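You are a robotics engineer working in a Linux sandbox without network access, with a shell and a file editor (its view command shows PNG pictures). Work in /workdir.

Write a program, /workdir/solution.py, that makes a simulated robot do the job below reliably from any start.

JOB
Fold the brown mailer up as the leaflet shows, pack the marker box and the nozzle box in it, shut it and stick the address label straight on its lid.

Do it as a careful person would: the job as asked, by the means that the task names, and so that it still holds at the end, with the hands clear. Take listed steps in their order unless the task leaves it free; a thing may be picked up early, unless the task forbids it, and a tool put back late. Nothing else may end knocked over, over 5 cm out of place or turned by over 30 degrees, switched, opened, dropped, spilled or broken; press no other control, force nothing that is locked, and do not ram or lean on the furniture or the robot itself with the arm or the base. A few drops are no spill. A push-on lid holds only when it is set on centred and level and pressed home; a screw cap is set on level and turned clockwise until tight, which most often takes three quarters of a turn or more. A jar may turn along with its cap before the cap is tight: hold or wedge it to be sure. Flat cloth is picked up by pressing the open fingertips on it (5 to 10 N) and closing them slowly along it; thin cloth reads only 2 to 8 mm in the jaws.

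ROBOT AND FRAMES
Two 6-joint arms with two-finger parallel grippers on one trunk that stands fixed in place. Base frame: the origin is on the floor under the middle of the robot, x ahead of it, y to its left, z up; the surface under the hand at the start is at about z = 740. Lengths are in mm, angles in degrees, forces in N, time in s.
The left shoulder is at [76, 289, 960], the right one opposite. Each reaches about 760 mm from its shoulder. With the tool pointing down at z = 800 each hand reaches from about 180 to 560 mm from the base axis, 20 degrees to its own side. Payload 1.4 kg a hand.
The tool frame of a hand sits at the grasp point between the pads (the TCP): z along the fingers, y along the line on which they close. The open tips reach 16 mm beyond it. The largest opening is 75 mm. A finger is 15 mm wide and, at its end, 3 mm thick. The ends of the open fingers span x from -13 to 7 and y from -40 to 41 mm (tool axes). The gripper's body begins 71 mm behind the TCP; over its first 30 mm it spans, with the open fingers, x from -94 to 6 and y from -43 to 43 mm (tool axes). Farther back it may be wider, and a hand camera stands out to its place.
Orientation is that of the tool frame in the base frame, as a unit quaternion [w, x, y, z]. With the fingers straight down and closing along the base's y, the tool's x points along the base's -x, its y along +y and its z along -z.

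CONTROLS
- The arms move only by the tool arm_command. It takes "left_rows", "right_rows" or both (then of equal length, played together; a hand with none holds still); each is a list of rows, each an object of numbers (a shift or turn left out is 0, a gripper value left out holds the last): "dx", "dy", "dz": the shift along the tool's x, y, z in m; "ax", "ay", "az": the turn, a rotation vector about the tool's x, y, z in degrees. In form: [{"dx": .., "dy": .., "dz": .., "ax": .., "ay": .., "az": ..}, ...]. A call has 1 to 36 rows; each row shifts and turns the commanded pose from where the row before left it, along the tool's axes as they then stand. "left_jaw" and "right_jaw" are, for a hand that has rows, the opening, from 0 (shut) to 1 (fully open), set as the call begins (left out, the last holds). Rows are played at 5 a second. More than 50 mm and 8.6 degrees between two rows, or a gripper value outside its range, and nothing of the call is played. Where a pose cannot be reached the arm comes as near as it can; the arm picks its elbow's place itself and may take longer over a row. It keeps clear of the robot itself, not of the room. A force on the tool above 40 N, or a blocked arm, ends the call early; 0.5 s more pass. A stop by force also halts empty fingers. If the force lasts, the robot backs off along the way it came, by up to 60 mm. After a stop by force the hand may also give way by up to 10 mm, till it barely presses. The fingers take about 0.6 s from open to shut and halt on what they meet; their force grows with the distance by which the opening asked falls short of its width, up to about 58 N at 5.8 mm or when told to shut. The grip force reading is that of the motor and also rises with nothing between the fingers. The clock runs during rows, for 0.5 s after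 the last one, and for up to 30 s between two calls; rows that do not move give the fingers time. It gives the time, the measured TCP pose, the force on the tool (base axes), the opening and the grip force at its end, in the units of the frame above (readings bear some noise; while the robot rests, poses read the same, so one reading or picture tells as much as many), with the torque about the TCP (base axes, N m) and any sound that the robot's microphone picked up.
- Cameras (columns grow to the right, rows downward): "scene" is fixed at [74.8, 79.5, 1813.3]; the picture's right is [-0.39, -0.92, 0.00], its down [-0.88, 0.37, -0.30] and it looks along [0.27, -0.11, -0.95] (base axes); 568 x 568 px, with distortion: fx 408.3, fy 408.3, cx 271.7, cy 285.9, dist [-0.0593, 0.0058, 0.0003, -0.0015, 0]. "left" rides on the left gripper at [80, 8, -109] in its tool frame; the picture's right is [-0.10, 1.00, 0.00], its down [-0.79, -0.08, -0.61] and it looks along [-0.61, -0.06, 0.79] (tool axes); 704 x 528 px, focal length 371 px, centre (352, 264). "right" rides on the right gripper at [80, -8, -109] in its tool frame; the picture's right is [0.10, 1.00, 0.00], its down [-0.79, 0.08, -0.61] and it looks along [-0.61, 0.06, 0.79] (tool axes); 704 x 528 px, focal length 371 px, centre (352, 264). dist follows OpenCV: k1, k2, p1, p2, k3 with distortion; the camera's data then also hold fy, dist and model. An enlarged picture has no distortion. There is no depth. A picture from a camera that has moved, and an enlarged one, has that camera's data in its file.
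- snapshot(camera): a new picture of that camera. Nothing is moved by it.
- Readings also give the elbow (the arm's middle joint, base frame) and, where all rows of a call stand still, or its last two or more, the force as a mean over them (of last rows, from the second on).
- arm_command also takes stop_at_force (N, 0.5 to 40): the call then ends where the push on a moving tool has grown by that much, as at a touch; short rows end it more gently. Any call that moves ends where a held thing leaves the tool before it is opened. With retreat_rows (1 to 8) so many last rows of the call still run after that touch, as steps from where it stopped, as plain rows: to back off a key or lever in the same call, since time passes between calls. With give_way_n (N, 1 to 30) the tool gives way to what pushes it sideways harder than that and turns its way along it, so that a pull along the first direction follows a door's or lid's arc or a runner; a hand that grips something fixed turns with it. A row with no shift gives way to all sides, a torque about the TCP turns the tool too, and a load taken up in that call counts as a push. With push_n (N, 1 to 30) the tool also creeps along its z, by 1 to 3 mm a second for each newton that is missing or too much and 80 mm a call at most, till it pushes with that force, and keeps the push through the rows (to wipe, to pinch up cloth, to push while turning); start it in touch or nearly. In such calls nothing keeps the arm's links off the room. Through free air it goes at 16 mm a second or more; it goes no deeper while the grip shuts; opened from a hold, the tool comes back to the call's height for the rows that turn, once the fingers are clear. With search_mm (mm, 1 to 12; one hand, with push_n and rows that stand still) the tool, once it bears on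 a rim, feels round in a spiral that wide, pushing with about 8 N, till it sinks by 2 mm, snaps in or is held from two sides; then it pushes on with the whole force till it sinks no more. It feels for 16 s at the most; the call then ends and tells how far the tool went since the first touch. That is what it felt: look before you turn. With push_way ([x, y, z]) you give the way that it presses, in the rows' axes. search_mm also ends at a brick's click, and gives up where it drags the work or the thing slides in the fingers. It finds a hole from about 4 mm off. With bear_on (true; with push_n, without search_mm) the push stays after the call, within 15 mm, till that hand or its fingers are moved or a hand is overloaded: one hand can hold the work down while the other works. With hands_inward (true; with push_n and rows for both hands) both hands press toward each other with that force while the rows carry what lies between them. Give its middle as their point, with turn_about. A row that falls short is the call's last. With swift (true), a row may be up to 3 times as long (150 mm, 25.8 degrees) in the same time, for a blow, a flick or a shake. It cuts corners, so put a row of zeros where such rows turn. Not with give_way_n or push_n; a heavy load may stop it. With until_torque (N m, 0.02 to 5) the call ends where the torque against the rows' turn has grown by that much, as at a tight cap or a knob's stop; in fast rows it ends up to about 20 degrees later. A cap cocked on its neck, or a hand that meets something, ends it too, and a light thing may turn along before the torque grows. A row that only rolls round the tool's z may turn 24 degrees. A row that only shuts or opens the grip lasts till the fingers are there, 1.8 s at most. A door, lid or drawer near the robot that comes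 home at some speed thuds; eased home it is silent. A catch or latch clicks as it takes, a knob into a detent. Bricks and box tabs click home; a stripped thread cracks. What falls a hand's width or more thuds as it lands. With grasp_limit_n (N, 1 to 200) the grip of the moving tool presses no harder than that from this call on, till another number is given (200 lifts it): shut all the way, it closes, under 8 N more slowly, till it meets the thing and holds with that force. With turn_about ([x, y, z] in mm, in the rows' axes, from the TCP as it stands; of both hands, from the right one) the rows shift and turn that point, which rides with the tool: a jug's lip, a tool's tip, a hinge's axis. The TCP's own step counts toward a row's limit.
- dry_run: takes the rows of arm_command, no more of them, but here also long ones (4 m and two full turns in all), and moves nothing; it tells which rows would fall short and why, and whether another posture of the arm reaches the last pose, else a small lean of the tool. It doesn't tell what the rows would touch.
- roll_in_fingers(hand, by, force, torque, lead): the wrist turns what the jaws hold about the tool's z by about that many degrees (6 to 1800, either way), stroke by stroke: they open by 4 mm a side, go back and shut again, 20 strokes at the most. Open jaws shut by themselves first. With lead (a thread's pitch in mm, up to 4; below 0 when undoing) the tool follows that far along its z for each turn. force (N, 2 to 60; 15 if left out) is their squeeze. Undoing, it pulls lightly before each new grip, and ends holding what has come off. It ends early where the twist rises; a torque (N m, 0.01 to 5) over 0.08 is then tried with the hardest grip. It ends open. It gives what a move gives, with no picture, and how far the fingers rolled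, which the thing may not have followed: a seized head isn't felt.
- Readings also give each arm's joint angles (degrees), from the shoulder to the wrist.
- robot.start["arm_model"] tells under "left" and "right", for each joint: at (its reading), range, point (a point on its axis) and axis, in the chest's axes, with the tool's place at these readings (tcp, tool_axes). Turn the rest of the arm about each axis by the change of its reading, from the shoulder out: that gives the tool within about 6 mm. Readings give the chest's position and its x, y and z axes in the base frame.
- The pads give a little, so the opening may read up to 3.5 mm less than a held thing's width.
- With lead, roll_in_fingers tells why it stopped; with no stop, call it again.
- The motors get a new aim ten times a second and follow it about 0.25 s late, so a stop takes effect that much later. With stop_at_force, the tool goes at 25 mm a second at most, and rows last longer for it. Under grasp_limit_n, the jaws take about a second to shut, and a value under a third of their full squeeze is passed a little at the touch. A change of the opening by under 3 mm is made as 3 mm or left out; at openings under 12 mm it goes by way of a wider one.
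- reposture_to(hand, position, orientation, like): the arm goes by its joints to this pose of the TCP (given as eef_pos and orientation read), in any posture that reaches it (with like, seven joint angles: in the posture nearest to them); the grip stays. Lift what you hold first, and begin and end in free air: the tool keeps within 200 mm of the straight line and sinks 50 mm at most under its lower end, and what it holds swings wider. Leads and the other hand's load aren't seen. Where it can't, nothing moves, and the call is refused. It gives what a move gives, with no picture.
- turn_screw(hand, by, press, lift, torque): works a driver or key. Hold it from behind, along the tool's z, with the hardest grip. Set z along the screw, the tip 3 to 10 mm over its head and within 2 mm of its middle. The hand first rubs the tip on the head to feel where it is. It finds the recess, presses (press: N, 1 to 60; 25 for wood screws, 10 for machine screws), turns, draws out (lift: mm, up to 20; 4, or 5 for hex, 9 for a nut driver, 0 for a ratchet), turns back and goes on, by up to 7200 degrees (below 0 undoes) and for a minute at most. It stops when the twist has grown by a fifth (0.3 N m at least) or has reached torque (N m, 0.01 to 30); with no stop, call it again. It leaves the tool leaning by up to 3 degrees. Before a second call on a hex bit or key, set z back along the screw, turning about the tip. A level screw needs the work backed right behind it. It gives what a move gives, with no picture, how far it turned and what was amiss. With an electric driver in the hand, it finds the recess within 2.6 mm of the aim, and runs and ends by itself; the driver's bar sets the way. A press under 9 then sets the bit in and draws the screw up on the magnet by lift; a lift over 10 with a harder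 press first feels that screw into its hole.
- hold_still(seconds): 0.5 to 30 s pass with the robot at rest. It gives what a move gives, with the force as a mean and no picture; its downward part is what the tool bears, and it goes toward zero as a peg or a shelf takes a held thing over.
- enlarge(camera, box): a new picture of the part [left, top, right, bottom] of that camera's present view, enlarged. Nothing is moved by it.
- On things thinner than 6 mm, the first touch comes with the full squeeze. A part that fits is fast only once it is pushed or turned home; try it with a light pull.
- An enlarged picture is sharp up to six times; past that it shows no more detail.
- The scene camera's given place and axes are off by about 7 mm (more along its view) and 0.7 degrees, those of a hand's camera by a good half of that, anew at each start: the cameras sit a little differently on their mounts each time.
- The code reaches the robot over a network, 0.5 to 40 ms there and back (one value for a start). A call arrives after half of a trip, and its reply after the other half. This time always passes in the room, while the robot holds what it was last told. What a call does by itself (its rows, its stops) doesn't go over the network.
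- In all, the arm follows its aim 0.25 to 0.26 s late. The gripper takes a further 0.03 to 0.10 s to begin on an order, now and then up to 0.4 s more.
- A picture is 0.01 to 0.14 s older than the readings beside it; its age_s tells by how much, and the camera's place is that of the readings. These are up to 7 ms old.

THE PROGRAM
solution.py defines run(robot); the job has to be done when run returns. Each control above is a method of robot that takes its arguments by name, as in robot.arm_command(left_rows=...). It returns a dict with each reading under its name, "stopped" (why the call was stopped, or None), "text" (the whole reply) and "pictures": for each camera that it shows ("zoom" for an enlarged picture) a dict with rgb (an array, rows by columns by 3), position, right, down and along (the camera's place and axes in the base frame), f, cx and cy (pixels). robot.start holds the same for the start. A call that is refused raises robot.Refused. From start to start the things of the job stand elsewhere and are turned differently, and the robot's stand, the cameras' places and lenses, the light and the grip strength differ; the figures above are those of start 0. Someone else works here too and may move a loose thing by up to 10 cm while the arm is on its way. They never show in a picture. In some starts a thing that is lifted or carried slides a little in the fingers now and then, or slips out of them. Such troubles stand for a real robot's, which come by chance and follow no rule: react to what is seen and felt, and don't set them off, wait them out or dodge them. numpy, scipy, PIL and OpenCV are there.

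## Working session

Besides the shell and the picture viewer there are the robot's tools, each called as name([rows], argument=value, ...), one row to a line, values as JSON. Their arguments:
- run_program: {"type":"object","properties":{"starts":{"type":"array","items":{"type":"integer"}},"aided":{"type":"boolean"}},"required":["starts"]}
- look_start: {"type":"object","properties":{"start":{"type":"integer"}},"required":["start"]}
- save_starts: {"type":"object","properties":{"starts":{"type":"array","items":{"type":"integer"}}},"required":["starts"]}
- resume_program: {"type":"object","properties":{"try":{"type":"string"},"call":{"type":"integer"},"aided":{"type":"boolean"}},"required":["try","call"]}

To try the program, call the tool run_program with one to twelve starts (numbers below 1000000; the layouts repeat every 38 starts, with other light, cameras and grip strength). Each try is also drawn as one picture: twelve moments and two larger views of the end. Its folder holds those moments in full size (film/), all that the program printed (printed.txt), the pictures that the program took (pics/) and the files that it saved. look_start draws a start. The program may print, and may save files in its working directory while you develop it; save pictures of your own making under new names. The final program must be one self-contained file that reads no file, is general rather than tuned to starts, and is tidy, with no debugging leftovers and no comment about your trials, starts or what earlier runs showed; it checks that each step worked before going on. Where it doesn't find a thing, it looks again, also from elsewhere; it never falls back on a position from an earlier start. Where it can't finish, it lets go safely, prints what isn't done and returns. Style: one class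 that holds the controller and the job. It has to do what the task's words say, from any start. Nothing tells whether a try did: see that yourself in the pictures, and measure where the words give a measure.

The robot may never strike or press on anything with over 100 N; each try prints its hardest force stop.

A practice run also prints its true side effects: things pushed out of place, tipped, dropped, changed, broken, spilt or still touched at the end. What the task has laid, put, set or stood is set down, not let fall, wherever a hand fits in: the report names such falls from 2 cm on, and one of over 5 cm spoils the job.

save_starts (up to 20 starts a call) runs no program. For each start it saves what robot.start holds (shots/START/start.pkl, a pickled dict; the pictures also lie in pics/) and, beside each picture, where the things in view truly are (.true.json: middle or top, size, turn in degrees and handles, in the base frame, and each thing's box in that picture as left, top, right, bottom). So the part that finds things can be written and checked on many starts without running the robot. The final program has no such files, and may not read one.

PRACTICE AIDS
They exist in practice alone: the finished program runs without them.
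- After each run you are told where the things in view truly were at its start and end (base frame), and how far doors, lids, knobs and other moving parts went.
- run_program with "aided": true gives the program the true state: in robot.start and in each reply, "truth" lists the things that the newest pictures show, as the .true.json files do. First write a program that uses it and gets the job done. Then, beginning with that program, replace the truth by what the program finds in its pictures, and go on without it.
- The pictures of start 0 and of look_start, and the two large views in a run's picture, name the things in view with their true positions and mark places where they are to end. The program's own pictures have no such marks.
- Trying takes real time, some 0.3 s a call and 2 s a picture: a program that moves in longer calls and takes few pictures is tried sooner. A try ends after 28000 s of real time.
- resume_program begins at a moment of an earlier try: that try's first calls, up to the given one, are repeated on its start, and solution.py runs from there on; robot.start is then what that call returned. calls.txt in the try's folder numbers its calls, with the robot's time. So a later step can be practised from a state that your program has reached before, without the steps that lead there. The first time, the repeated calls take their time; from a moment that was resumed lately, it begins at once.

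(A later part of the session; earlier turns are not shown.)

View /tmp/m.png

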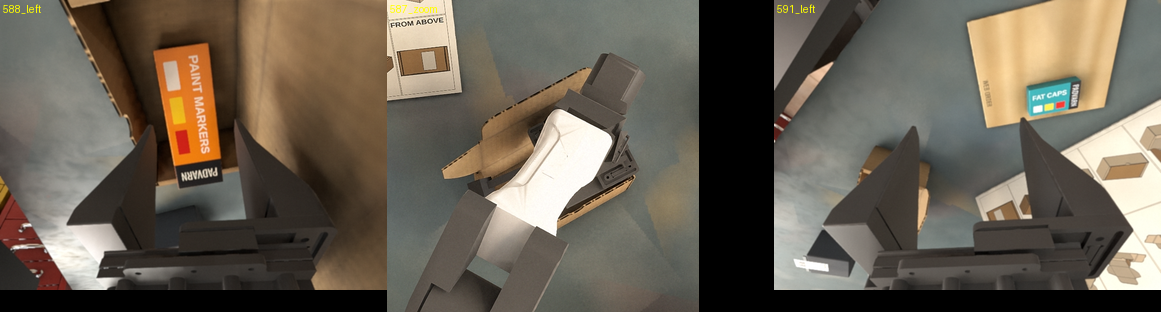

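```bash
cd /workdir; wc -l w/*.py; cat w/geo.py
```

```text
  289 w/ctl.py
  135 w/dev.py
  319 w/eye.py
  298 w/geo.py
  159 w/job.py
   34 w/label.py
  181 w/lid.py
  298 w/ops.py
   32 w/opt.py
   51 w/stub.py
 1796 total
import copy
import re
from itertools import islice
from types import SimpleNamespace

import cv2
import numpy as np
from scipy.ndimage import map_coordinates
from scipy.spatial.transform import Rotation

X, Y, Z = np.eye(3)
O = np.zeros(3)
FREE = np.zeros(6)                               # no force and no moment
HANDS = ('left', 'right')
SIDE = {'left': -1, 'right': 1}
OTHER = {'left': 'right', 'right': 'left'}
TABLE = 740.
MID = 1.4                                        # half the card's thickness
STIFF = np.array([80, 80, 80, 10, 10, 10.])      # joint stiffness, N m / rad
DEAD = np.array([.39, .75, .55, .38, .38, .36])  # how far the joints lag by friction and play, degrees
PLAY = np.array([.15, 0, 0, 0, 0, 0])            # the part of that lag which the readings do not show
LEAD = 11.5, 115                                 # an arm counts as blocked if a joint, or its tool, is led by much more
HOME = np.array([0, 30, 90, 40, 90, 0.])


# ---- geometry (mm, degrees)

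def unit(v):
    v = np.asarray(v, float)
    return v / np.linalg.norm(v, axis=-1, keepdims=True)


def rot(v):
    """Rotation matrix of a rotation vector."""
    return cv2.Rodrigues(np.radians(np.asarray(v, float)))[0]


def rotvec(R):
    return np.degrees(Rotation.from_matrix(R).as_rotvec())


def pose(p, R=np.eye(3)):
    M = np.eye(4)
    M[:3, :3], M[:3, 3] = R, p
    return M


def nudge(d):
    """The pose of a shift d[:3] and a turn d[3:6]."""
    return pose(d[:3], rot(d[3:6]))


def flat(x, y, yaw, z=TABLE):
    return pose([x, y, z], rot(Z * yaw))


def yaw_of(M):
    return np.degrees(np.arctan2(M[1, 0], M[0, 0]))


def inv(M):
    return pose(-M[:3, 3] @ M[:3, :3], M[:3, :3].T)


def put(M, P):
    """Points P of the frame M, in that frame's parent."""
    return np.asarray(P, float) @ M[:3, :3].T + M[:3, 3]


def between(A, B, t):
    return pose(A[:3, 3] + (B[:3, 3] - A[:3, 3]) * t, A[:3, :3] @ rot(t * rotvec(A[:3, :3].T @ B[:3, :3])))


def gap(A, B):
    return np.linalg.norm(A[:3, 3] - B[:3, 3]), np.linalg.norm(rotvec(A[:3, :3].T @ B[:3, :3]))


def frame(z, x):
    z = unit(z)
    x = unit(x - z * (x @ z))
    return np.c_[x, np.cross(z, x), z]


def tilt(camera, *leans):
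    """Fingers down with the camera toward `camera`, then swung (toward, degrees) by each lean in turn."""
    R = frame(-Z, camera)
    for toward, degrees in leans:
        R = rot(unit(np.cross(-Z, toward)) * degrees) @ R
    return R


def heading(degrees):
    return rot(Z * degrees) @ X


def swung(u, angle, along, inward=0.):
    """A vector in a flap that points along u when flat and is raised by `angle`."""
    c, s = np.cos(np.radians(angle)), np.sin(np.radians(angle))
    return along * (u * c + Z * s) + inward * (Z * c - u * s)


def box_gap(centres, radii, box):
    """Least distance from spheres (last axis) to a box given as (pose, half sizes)."""
    M, half = box
    d = np.abs((centres - M[:3, 3]) @ M[:3, :3]) - half
    return (np.linalg.norm(np.maximum(d, 0), axis=-1) + np.minimum(d.max(-1), 0) - radii).min(-1)


# ---- an arm; its tool frame is taken at the fingertips

TIP = pose([0, 0, 16.])
FINGER_ENDS = np.array([[5.7, -39.5, -1.3], [5.7, 39.5, -1.3]])
FINGERS = slice(13, 29)                          # among the spheres of bulk()
PLATFORM = pose([0, 0, 820]), np.array([160, 440, 74])


def arm_of(model, chest):
    used = [0, 1, 3, 4, 5, 6]
    points = put(chest, np.array(model['point'])[used])
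    axes = unit(model['axis'][:2] + model['axis'][3:]) @ chest[:3, :3].T
    U, _, V = np.linalg.svd(np.array(model['tool_axes']).T)
    twists = np.zeros((6, 4, 4))
    for W, p, a in zip(twists, points, axes):
        W[:3, :3], W[:3, 3] = np.cross(np.eye(3), a), np.cross(p, a)
    return SimpleNamespace(zero=np.array(model['at'])[used], range=np.array(model['range'])[used], points=points,
                           axes=axes, twists=twists, tool=chest @ pose(model['tcp'], U @ V) @ TIP)


def chain(arm, q):
    """Tool pose, and a point and the direction of each joint's axis; q may hold many postures."""
    a = np.radians(q - arm.zero)[..., None, None]
    M = np.eye(4) + np.sin(a) * arm.twists + (1 - np.cos(a)) * (arm.twists @ arm.twists)
    for i in range(1, 6):
        M[..., i, :, :] = M[..., i - 1, :, :] @ M[..., i, :, :]
    R = M[..., :3, :3]
    return M[..., 5, :, :] @ arm.tool, (R @ arm.points[..., None])[..., 0] + M[..., :3, 3], (R @ arm.axes[..., None])[..., 0]


def fk(arm, q):
    return chain(arm, q)[0]


def ik(arm, G, q, margin=4):
    """The posture nearest to q for the tool pose G, and how far it falls short."""
    weight = np.array([1, 1, 1, 3, 3, 3.])
    for _ in range(50):
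        M, P, A = chain(arm, q)
        e = np.r_[G[:3, 3] - M[:3, 3], rotvec(G[:3, :3] @ M[:3, :3].T)] * weight
        if np.abs(e).max() < .03:
            break
        J = np.r_[np.radians(np.cross(A, M[:3, 3] - P)).T, A.T] * weight[:, None]
        step = np.linalg.solve(J.T @ J + .1 * np.eye(6), J.T @ e)
        last, q = q, np.clip(q + step * min(1, 20 / np.abs(step).max()), arm.range[:, 0] + margin, arm.range[:, 1] - margin)
        if np.abs(q - last).max() < 1e-3:
            break
    return q, np.linalg.norm(e)


def yielding(arm, q, load):
    """How far the soft joints give way under a force and moment (N, N mm) at the fingertips, and that as a share of LEAD."""
    M, P, A = chain(arm, q)
    levers = np.cross(A, M[:3, 3] - P)
    give = (levers @ load[:3] + A @ load[3:]) / 1000 / STIFF
    return np.degrees(give), max(np.degrees(np.abs(give).max()) / LEAD[0], np.linalg.norm(give @ levers) / LEAD[1])


def bulk(arm, q, jaw):
    """Centres and radii of spheres that fill the hand, the wrist, the forearm and the upper arm."""
    M, P, A = chain(arm, q)
    wide = max(33, jaw / 2 + 17)
    hand = [(x, y, -92, 16) for x in (-78, -44, -10) for y in (-wide, 0, wide)]
    hand += [(-44, 0, -130, 33), (-44, 0, -170, 35), (85, 0, -133, 22), (45, 0, -115, 12)]
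    finger = ((0, 1, -6, 6), (-6, 2, -20, 9), (-2, 4, -38, 8), (-23, 4, -38, 8),
              (-5, 9, -58, 11), (-26, 9, -58, 11), (-45, 9, -58, 11), (-70, 12, -70, 13))
    hand = np.array(hand + [(x, g * (jaw / 2 + y), z, r) for g in (-1, 1) for x, y, z, r in finger], float)
    shoulder, elbow, wrist = P[..., 1:2, :], P[..., 2:3, :], P[..., 3:4, :]
    motor = A[..., 4:5, :] * np.sign(arm.axes[4] @ (arm.points[4] - arm.points[5]))
    steps = np.linspace(0, 1, 5)[:, None]
    centres = [hand[:, :3] @ np.swapaxes(M[..., :3, :3], -1, -2) + M[..., None, :3, 3], P[..., 4:5, :] + motor * np.array([[12], [40]]),
               wrist + (elbow - wrist) * steps, elbow + (shoulder - elbow) * steps[1:4]]
    return np.concatenate(centres, -2), np.r_[hand[:, 3], 36, 36, 45, 40, 40, 45, 50, 45, 40, 40]


# ---- the things

def slab(outline, low, high, step=5):
    """A flat body: its corners, its bounding box, and points along its lower and upper rim with their directions."""
    corners = np.array([[(x, y, z) for x, y in outline] for z in (low, high)], float)
    sides = np.roll(corners[0], -1, 0) - corners[0]
    counts = (np.linalg.norm(sides, axis=1) / step).astype(int)
    rim = np.array([a + side * (i + .5) / n for a, side, n in zip(corners[0], sides, counts) for i in range(n)])
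    least, most = corners.min((0, 1)), corners.max((0, 1))
    return SimpleNamespace(corners=corners.reshape(-1, 3), centre=pose((least + most) / 2), half=(most - least) / 2,
                           rim=np.array([rim, rim + (high - low) * Z]), along=np.repeat(unit(sides), counts, 0))


def block(x, y, z, step=4):
    return slab([(x / 2, -y / 2), (x / 2, y / 2), (-x / 2, y / 2), (-x / 2, -y / 2)], -z / 2, z / 2, step)


def blank():
    """The mailer's panels. X runs to the right and Y toward the lid, from the middle of the bottom's underside."""
    def panel(parent, hinge, out, outline):
        return SimpleNamespace(parent=parent, out=out, hinge=out * hinge + MID * Z, **vars(slab(outline, 0, 2 * MID)))

    def whole(half):
        return half + [(-x, y) for x, y in half[::-1]]

    panels = {'bottom': panel(None, 0, X, whole([(93.2, -56.4), (93.2, 56.4)])),
              'front wall': panel('bottom', 56.4, -Y, whole([(3, -111), (9, -115), (12, -121.2), (89.9, -121.2), (89.9, -56.4)])),
              'back wall': panel('bottom', 56.4, Y, whole([(89.9, 56.4), (89.9, 121.5)])),
              'lid': panel('back wall', 121.5, Y, whole([(82.3, 121.5), (82.3, 231)])),
              'tuck flap': panel('lid', 231, Y, whole([(77.5, 231), (77.5, 272), (75.5, 280), (72, 285), (65, 290), (57, 291)]))}
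    ear = [(89.9, 59.5), (138, 59.5), (142, 64), (142, 103), (117, 117.5), (89.9, 119)]
    inner = [(228, 17), (230.7, 21), (230.7, 38), (228, 42), (228, 51), (165.1, 53.7)]
    sides = {'front ear': ('front wall', 89.9, [(x, -y) for x, y in ear]),
             'back ear': ('back wall', 89.9, ear),
             'outer wall': ('bottom', 93.2, [(93.2, -57.3), (158.3, -57.3), (158.3, 57.3), (93.2, 57.3)]),
             'wall top': ('outer wall', 158.3, [(158.3, -54), (165.1, -53.7), (165.1, 53.7), (158.3, 54)]),
             'inner wall': ('wall top', 165.1, inner + [(x, -y) for x, y in inner[::-1]]),
             'wing': ('lid', 82.3, [(82.3, 125), (96, 128), (108, 135), (120, 146), (129, 157), (138, 171), (138, 205), (82.3, 225.5)])}
    for side, g in SIDE.items():
        for name, (parent, hinge, outline) in sides.items():
            parent = f'{side} {parent}' if parent in sides else parent
            panels[f'{side} {name}'] = panel(parent, hinge, g * X, [(g * x, y) for x, y in outline])
    return panels


PANELS = blank()
BOXES = ('marker box', 'nozzle box')
# Each other thing: the height of its frame, and its bodies in that frame.
SHAPES = {'marker box': (TABLE + 18, [(np.eye(4), block(135, 48, 20))]),
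          'nozzle box': (TABLE + 18, [(np.eye(4), block(75, 46, 20))]),
          'board': (TABLE + 4, [(np.eye(4), block(220, 170, 8))]),
          'label': (TABLE + 75, [(np.eye(4), block(50, 85, .2, 2))]),
          'feeder': (TABLE + 75, [(pose([0, 41, -38]), block(120, 118, 74))]),
          'leaflet': (TABLE, [(pose([0, 80, 133], rot(X * 59)), block(420, 310, 4, 12)), (pose([0, 95, 2]), block(420, 190, 4, 12))])}


def folded(M, angles):
    """The frame of each panel, for a mailer at M with these hinge angles."""
    frames = {None: M}
    for name, panel in PANELS.items():
        R = rot(np.array([panel.out[1], -panel.out[0], 0]) * angles.get(name, 0))
        frames[name] = frames[panel.parent] @ pose(panel.hinge - R @ panel.hinge, R)
    del frames[None]
    return frames


def bodies(name, M, angles=None):
    """The (frame, slab) pairs that make up a thing at M."""
    if name == 'mailer':
        return [(F, PANELS[n]) for n, F in folded(M, angles).items()]
    return [(M @ F, body) for F, body in SHAPES[name][1]]


def corners_of(parts):
    return np.concatenate([put(F, body.corners) for F, body in parts])


def rims_of(parts):
    return np.concatenate([put(F, body.rim) for F, body in parts], 1)


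# ---- pictures

def project(view, P):
    """Pixels of points, and pixels per mm at each."""
    Q = (P - view.C[:3, 3]) @ view.C[:3, :3]
    scale = view.f / np.maximum(Q[..., 2], 10)
    return Q[..., :2] * scale[..., None] + view.centre, scale


def sample(image, u, outside=0):
    return map_coordinates(image, [u[..., 1], u[..., 0]], order=1, cval=outside)


def silhouette(shape, parts, pixels):
    mask = np.zeros(shape, 'u1')
    for F, body in parts:
        hull = cv2.convexHull((np.clip(pixels(put(F, body.corners)), -2e4, 2e4) * 8).round().astype('i4'))
        cv2.fillConvexPoly(mask, hull, 1, shift=3)
    return mask


def likeness(rgb, name, whole=True):
    """How much each pixel looks like the thing: about 1 on it, 0 round it. A box's black end only counts if `whole`."""
    r, g, b = cv2.GaussianBlur(rgb.astype('f4'), (0, 0), .8).transpose(2, 0, 1)
    light, pale = r + g + b + 40, np.minimum(np.minimum(r, g), b) - 90
    red, yellow = (r - g) / light, (g - b) / light
    if name in ('mailer', 'board'):
        return np.clip(np.minimum(red + yellow, 4 * yellow + .06) / .16, -.6, 1.25)
    if name == 'label':
        return np.clip(pale / 110, -.3, 1.3)
    if name == 'leaflet':
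        return np.clip(pale / 50, 0, 1) * np.clip(np.minimum(2.2 - red / .022, 1.2 + red / .012), 0, 1)
    colour = np.minimum((red - .12) / .07, (yellow - .06) / .06) if name == 'marker box' else (-red - .07) / .07
    return np.clip(np.maximum(colour, (3.4 - 5 * light / np.median(light)) * whole), 0, 1)
```

```bash
cd /workdir; cat w/ctl.py
```

```text
from geo import *


class Ctl:
    def __init__(self, robot):
        self.robot, self.reading, self.heard = robot, robot.start, ''
        self.dry = None                                          # in a rehearsal: what may be touched, and the least room so far
        chest = pose(self.reading['chest position'], np.array(self.reading['chest axes']).T)
        self.arm = {h: arm_of(self.reading['arm_model'][h], chest) for h in HANDS}
        self.offset = {h: np.zeros(6) for h in HANDS}            # what the joint readings lack
        self.stand = np.eye(4)                                   # how the trunk truly stands
        self.mount = {c: np.zeros(6) for c in (*HANDS, 'scene')}  # error in the pose of each camera
        self.jaw = {h: 75. for h in HANDS}
        self.aim, self.sent, self.goal, self.way, self.load = {}, {}, {}, {}, {}
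        self.adrift = {h: False for h in HANDS}
        for h in HANDS:
            self.anchor(h)
        self.lens = {c: self.view(c, self.reading['pictures'][c]) for c in self.mount}
        self.where, self.angles = {}, {n: 0. for n in PANELS}
        self.locked, self.packed, self.labelled, self.shifted = (), (), False, False
        self.peeled = None                                       # the grip in which the right hand holds the label
        self.table = 160, 1100                                   # its front and back edge
        self.random = np.random.default_rng(0)

    # ---- readings

    @property
    def M(self):
        return self.where['mailer']

    def call(self, name, **arguments):
        try:
            reply = getattr(self.robot, name)(**arguments)
        except self.robot.Refused as refusal:
            raise RuntimeError(f'the robot refused: {refusal}') from None
        if 'left_eef_pos' in reply:
            self.reading = reply
            self.heard += ' '.join(re.findall(r'heard: (.*)', reply['text']))
        return reply

    def expect(self, fact, trouble):
        if not (fact or self.dry):
            raise RuntimeError(trouble)

    def read(self, h):
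        w, *v = self.reading[h + '_orientation']
        return pose(self.reading[h + '_eef_pos'], Rotation.from_quat([*v, w]).as_matrix()) @ TIP

    def joints(self, h):
        if self.dry:
            return self.goal[h]
        return ik(self.arm[h], self.read(h), np.delete(self.reading[h + '_joint angles'], 2), -5)[0] - PLAY * self.way[h]

    def tool(self, h, q=None):
        """Where the fingertips truly are at these joint readings (the present ones if left out)."""
        return self.stand @ fk(self.arm[h], (self.joints(h) if q is None else q) + self.offset[h])

    def meant(self, h):
        """The pose that the hand was last sent to, in the mailer's frame."""
        return inv(self.M) @ self.tool(h, self.goal[h])

    def at(self, h):
        return inv(self.M) @ self.tool(h)

    def lag(self, h):
        return (self.meant(h) - self.at(h))[:3, 3]

    def anchor(self, h):
        self.aim[h], self.way[h], self.load[h] = self.read(h), np.zeros(6), FREE
        self.goal[h] = self.sent[h] = self.joints(h)

    # ---- planning

    def solve(self, h, G, q=None):
        """Joint readings that put the fingertips at G, or None."""
        for seed in (self.goal[h], HOME) if q is None else (q,):
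            q, short = ik(self.arm[h], inv(self.stand) @ G, seed + self.offset[h])
            if short < 3:
                return q - self.offset[h]
        return None

    def spheres(self, h, q, jaw):
        centres, radii = bulk(self.arm[h], q + self.offset[h], jaw)
        return put(self.stand, centres), radii

    def parts(self, *names):
        return [part for name in names if name in self.where for part in bodies(name, self.where[name], self.angles)]

    def apart(self, h, centres, radii, postures):
        """Free room between spheres of an arm and the rest of the robot, its other arm being as `postures` say."""
        g = OTHER[h]
        others, sizes = self.spheres(g, postures[g], self.jaw[g])
        room = (np.linalg.norm(centres[..., None, :] - others, axis=-1) - sizes - radii[:, None]).min((-1, -2))
        return np.minimum(room + 10 * (postures is self.sent), box_gap(centres, radii, PLATFORM))

    def clearance(self, h, q, jaw, touching=()):
        """Free room round the arm in each posture; `touching` names what it may come close to, or its 'fingers'."""
        centres, radii = self.spheres(h, q, jaw)
        if 'fingers' in touching:
            centres, radii = np.delete(centres, FINGERS, -2), np.delete(radii, FINGERS)
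        room = self.apart(h, centres, radii, self.goal)
        if 'table' not in touching:
            room = np.minimum(room, (centres[..., 2] - radii).min(-1) - TABLE)
        for box in self.obstacles(touching):
            room = np.minimum(room, box_gap(centres, radii, box))
        return room

    def obstacles(self, but):
        return [(F @ body.centre, body.half) for F, body in self.parts(*(name for name in self.where if name not in but))]

    def rehearse(self, M, touching, action, *arguments):
        """The least room that the arms would have for an action with the mailer at M; nothing moves."""
        ghost = copy.copy(self)
        for name in ('where', 'angles', 'goal', 'sent', 'way', 'load', 'jaw'):
            setattr(ghost, name, dict(getattr(self, name)))
        ghost.where['mailer'], ghost.dry = M, SimpleNamespace(touching=('mailer', 'table', *touching), room=99)
        try:
            getattr(ghost, action)(*arguments)
        except RuntimeError:
            return -99
        return ghost.dry.room

    def route(self, h, end, jaw, touching=()):
        """Postures from the present one to `end` that keep clear of everything known."""
        start = self.goal[h]
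        need = min(20, *(self.clearance(h, np.array([start, end]), jaw, touching) - 2))
        t = np.linspace(0, 1, 31)
        bumps = np.sin(np.pi * t[:, None] * [1, 2, 3])
        line = start + t[:, None] * (end - start)
        wanted = np.minimum(20, need + 150 * np.minimum(t, 1 - t))
        if (self.clearance(h, line, jaw, touching) > wanted - 1).all():
            return line
        low, high = self.arm[h].range.T + np.array([[3], [-3]]) - self.offset[h]
        best = np.zeros((3, 6))
        for attempt in range(40):
            tries = best + self.random.normal(size=(24, 3, 6)) * np.array([[12], [7], [4]]) * self.random.random((24, 1, 1))
            tries[0] = best
            paths = np.clip(line + bumps @ tries, np.minimum(low, line), np.maximum(high, line))
            lack = np.maximum(wanted - self.clearance(h, paths, jaw, touching), 0)
            pick = np.argmin(lack.sum(1) + lack.max(1) + .02 * np.abs(tries).sum((1, 2)))
            best = tries[pick]
            if lack[pick].max() < (1 if attempt < 25 else 8):
                return paths[pick]
        raise RuntimeError(f'no clear way for the {h} hand')

    # ---- moving

    def place(self, p, R, force=O, moment=O):
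        """A waypoint given in the mailer's frame: fingertip pose, and the force and moment to exert there."""
        return self.M @ pose(p, R), np.r_[self.M[:3, :3] @ force, self.M[:3, :3] @ moment]

    def rows(self, h, poses):
        """Rows that take the hand's aim through the poses, and for each row the pose that it heads for."""
        rows, heads = [], []
        for k, B in enumerate(poses):
            A = self.aim[h]
            far, turn = gap(A @ inv(TIP), B @ inv(TIP))
            n = int(max(far / 44, turn / 8)) + 1
            if len(rows) + n > 36:
                break
            for i in range(1, n + 1):
                G = between(A, B, i / n)
                D = TIP @ inv(self.aim[h]) @ G @ inv(TIP)
                rows.append(dict(zip(('dx', 'dy', 'dz', 'ax', 'ay', 'az'), map(float, [*D[:3, 3] / 1000, *rotvec(D[:3, :3])]))))
                heads.append(k)
                self.aim[h] = G
        return rows, heads

    def play(self, h, postures, **options):
        """Sends the hand through the postures. A flap that parts from the fingers only interrupts it."""
        if self.dry:
            self.sent[h] = postures[-1]
            return
        poses, g = list(fk(self.arm[h], np.array(postures))), OTHER[h]
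        for _ in range(12):
            rows, heads = self.rows(h, poses)
            reply = self.call('arm_command', **{h + '_rows': rows, h + '_jaw': self.jaw[h] / 75}, **options)
            stopped = reply['stopped'] or ''
            if 'left the tool' in stopped:
                held = self.aim[g]
                for hand in HANDS:
                    self.aim[hand], self.adrift[hand] = self.read(hand), True
                self.call('arm_command', **{g + '_rows': self.rows(g, [held])[0]})
                row = re.search(r'row (\d+)', stopped)
                poses = poses[heads[min(int(row[1]), len(heads)) - 1] if row else 0:]
            elif stopped or 'out of reach' in reply['text']:
                break
            else:
                poses = poses[heads[-1] + 1:]
                if not poses:
                    self.sent[h] = postures[-1]
                    return
        for hand in HANDS if stopped else (h,):
            self.anchor(hand)
            self.adrift[hand] = True
        raise RuntimeError(f"the {h} arm was stopped: {stopped or 'out of reach'}")

    def follow(self, h, path, firm=False, **options):
        """Plays (posture, load) pairs, leading each joint by what the load and its friction hold back.
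        If `firm`, the lead against friction keeps its direction, so that a hand that presses on something goes on pressing."""
        arm, postures = self.arm[h], []
        gives, strain = map(np.array, zip(*(yielding(arm, q, load) for q, load in [(self.goal[h], self.load[h]), *path])))
        last, *leads = np.array([self.goal[h], *(q for q, _ in path)]) + gives / np.maximum(strain, 1)[:, None]
        for lead in leads:
            self.way[h] = np.clip(self.way[h] + (lead - last) / .1 * (not firm), -1, 1)
            postures.append(lead + DEAD * self.way[h])
            last = lead
        self.goal[h], self.load[h] = path[-1]
        if self.dry:
            self.dry.room = min(self.dry.room, self.clearance(h, np.array([q for q, _ in path]), self.jaw[h], self.dry.touching).min(),
                                self.apart(h, *self.spheres(h, np.array(postures), self.jaw[h]), self.sent).min(), 100 * (1.2 - strain.max()))
        self.play(h, postures, **options)

    def move(self, h, waypoints, step=20, turn=6, **options):
        """Straight lines through the waypoints, at most `step` mm and `turn` degrees a row."""
        q, load, path = self.goal[h], self.load[h], []
        A = self.tool(h, q)
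        for B, wanted in waypoints:
            far, angle = gap(A, B)
            change = np.linalg.norm((wanted - load) * [1, 1, 1, .01, .01, .01])
            n = int(max(far / step, angle / turn, change / step * 5) - .01) + 1
            for i in range(1, n + 1):
                q = self.solve(h, between(A, B, i / n), q)
                if q is None:
                    raise RuntimeError(f'the {h} hand cannot reach {B[:3, 3].round()}')
                path.append((q, load + (wanted - load) * i / n))
            A, load = B, wanted
        self.follow(h, path, **options)

    def travel(self, h, waypoint, jaw=None, touching=()):
        """Goes to a pose through free air, round whatever is in the way."""
        end = self.solve(h, waypoint[0])
        if end is None:
            raise RuntimeError(f'the {h} hand cannot reach {waypoint[0][:3, 3].round()}')
        jaw = self.jaw[h] if jaw is None else jaw
        path = np.array([end, end]) if self.dry else self.route(h, end, max(jaw, self.jaw[h]), touching)
        run = np.r_[0, np.cumsum(np.abs(np.diff(path, axis=0) * [1.5, 1.3, 1.3, 1, 1, .8]).max(1))] + np.linspace(0, 1e-6, len(path))
        marks = np.linspace(0, run[-1], int(run[-1] / 6) + 2)[1:]
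        self.jaw[h] = jaw
        self.follow(h, [(q, FREE) for q in np.array([np.interp(marks, run, joint) for joint in path.T]).T])
        if self.adrift[h] and not self.dry:
            self.realign(h)

    def realign(self, h):
        """After a stop the robot's aim is not quite known: names it outright."""
        G = self.aim[h] @ inv(TIP)
        self.call('reposture_to', hand=h, position=G[:3, 3].tolist(), orientation=np.roll(Rotation.from_matrix(G[:3, :3]).as_quat(), 1).tolist())
        self.adrift[h] = False

    def grip(self, h, jaw, limit=200):
        self.jaw[h] = jaw
        self.play(h, [self.sent[h]] * 4, grasp_limit_n=limit)
        return self.reading[h + '_width']

    def settle(self, h, within=1.):
        """Nudges the joints past their friction till the fingertips are where they were sent."""
        for _ in range(4):
            q = self.joints(h)
            if gap(self.tool(h, q), self.tool(h, self.goal[h]))[0] < within:
                return
            error = self.goal[h] - q
            moving = np.abs(error) > .04
            taut = (self.sent[h] - q) * np.sign(error) > .7 * DEAD
            self.way[h] = np.where(moving, np.sign(error), self.way[h])
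            self.play(h, [np.where(moving, np.where(taut, self.sent[h] + error, self.goal[h] + .8 * DEAD * np.sign(error)), self.sent[h])])

    def wait(self, seconds):
        if not self.dry:
            self.call('hold_still', seconds=seconds)

    def lift(self, h, by=40, way=Z):
        """Takes the load off, then draws the hand away."""
        G = self.meant(h)
        self.move(h, [self.place(G[:3, 3] + way * d, G[:3, :3]) for d in (2, by)])

    def park(self, h):
        """Takes the hand out of the way, farther where it would hide the mailer from the scene camera."""
        g, eye = SIDE[h], self.lens['scene'].C[:3, 3]
        x, y = self.M[:2, 3] if 'mailer' in self.where else (400, 0)
        rays = unit(np.array([(x + a, y + b, TABLE + 30) for a in range(-100, 201, 50) for b in range(-150, 151, 50)]) - eye)
        options = []
        for cost, p, camera in ((0, [290, -g * 400, 930], [-1, -g * .7, 0]), (.1, [120, -g * 520, 960], [-1, g * .3, 0])):
            G = pose(p, tilt(unit(camera)))
            centres, radii = self.spheres(h, self.solve(h, G, HOME), 75)
            hidden = (np.linalg.norm(np.cross((centres - eye)[:, None], rays), axis=-1) < 1.2 * radii[:, None]).any(0)
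            options.append((cost + hidden.mean(), G))
        G = min(options, key=lambda option: option[0])[1]
        if gap(G, self.tool(h, self.goal[h]))[0] > 30:
            self.travel(h, (G, FREE), 0 if self.peeled and h == 'right' else 75)
```

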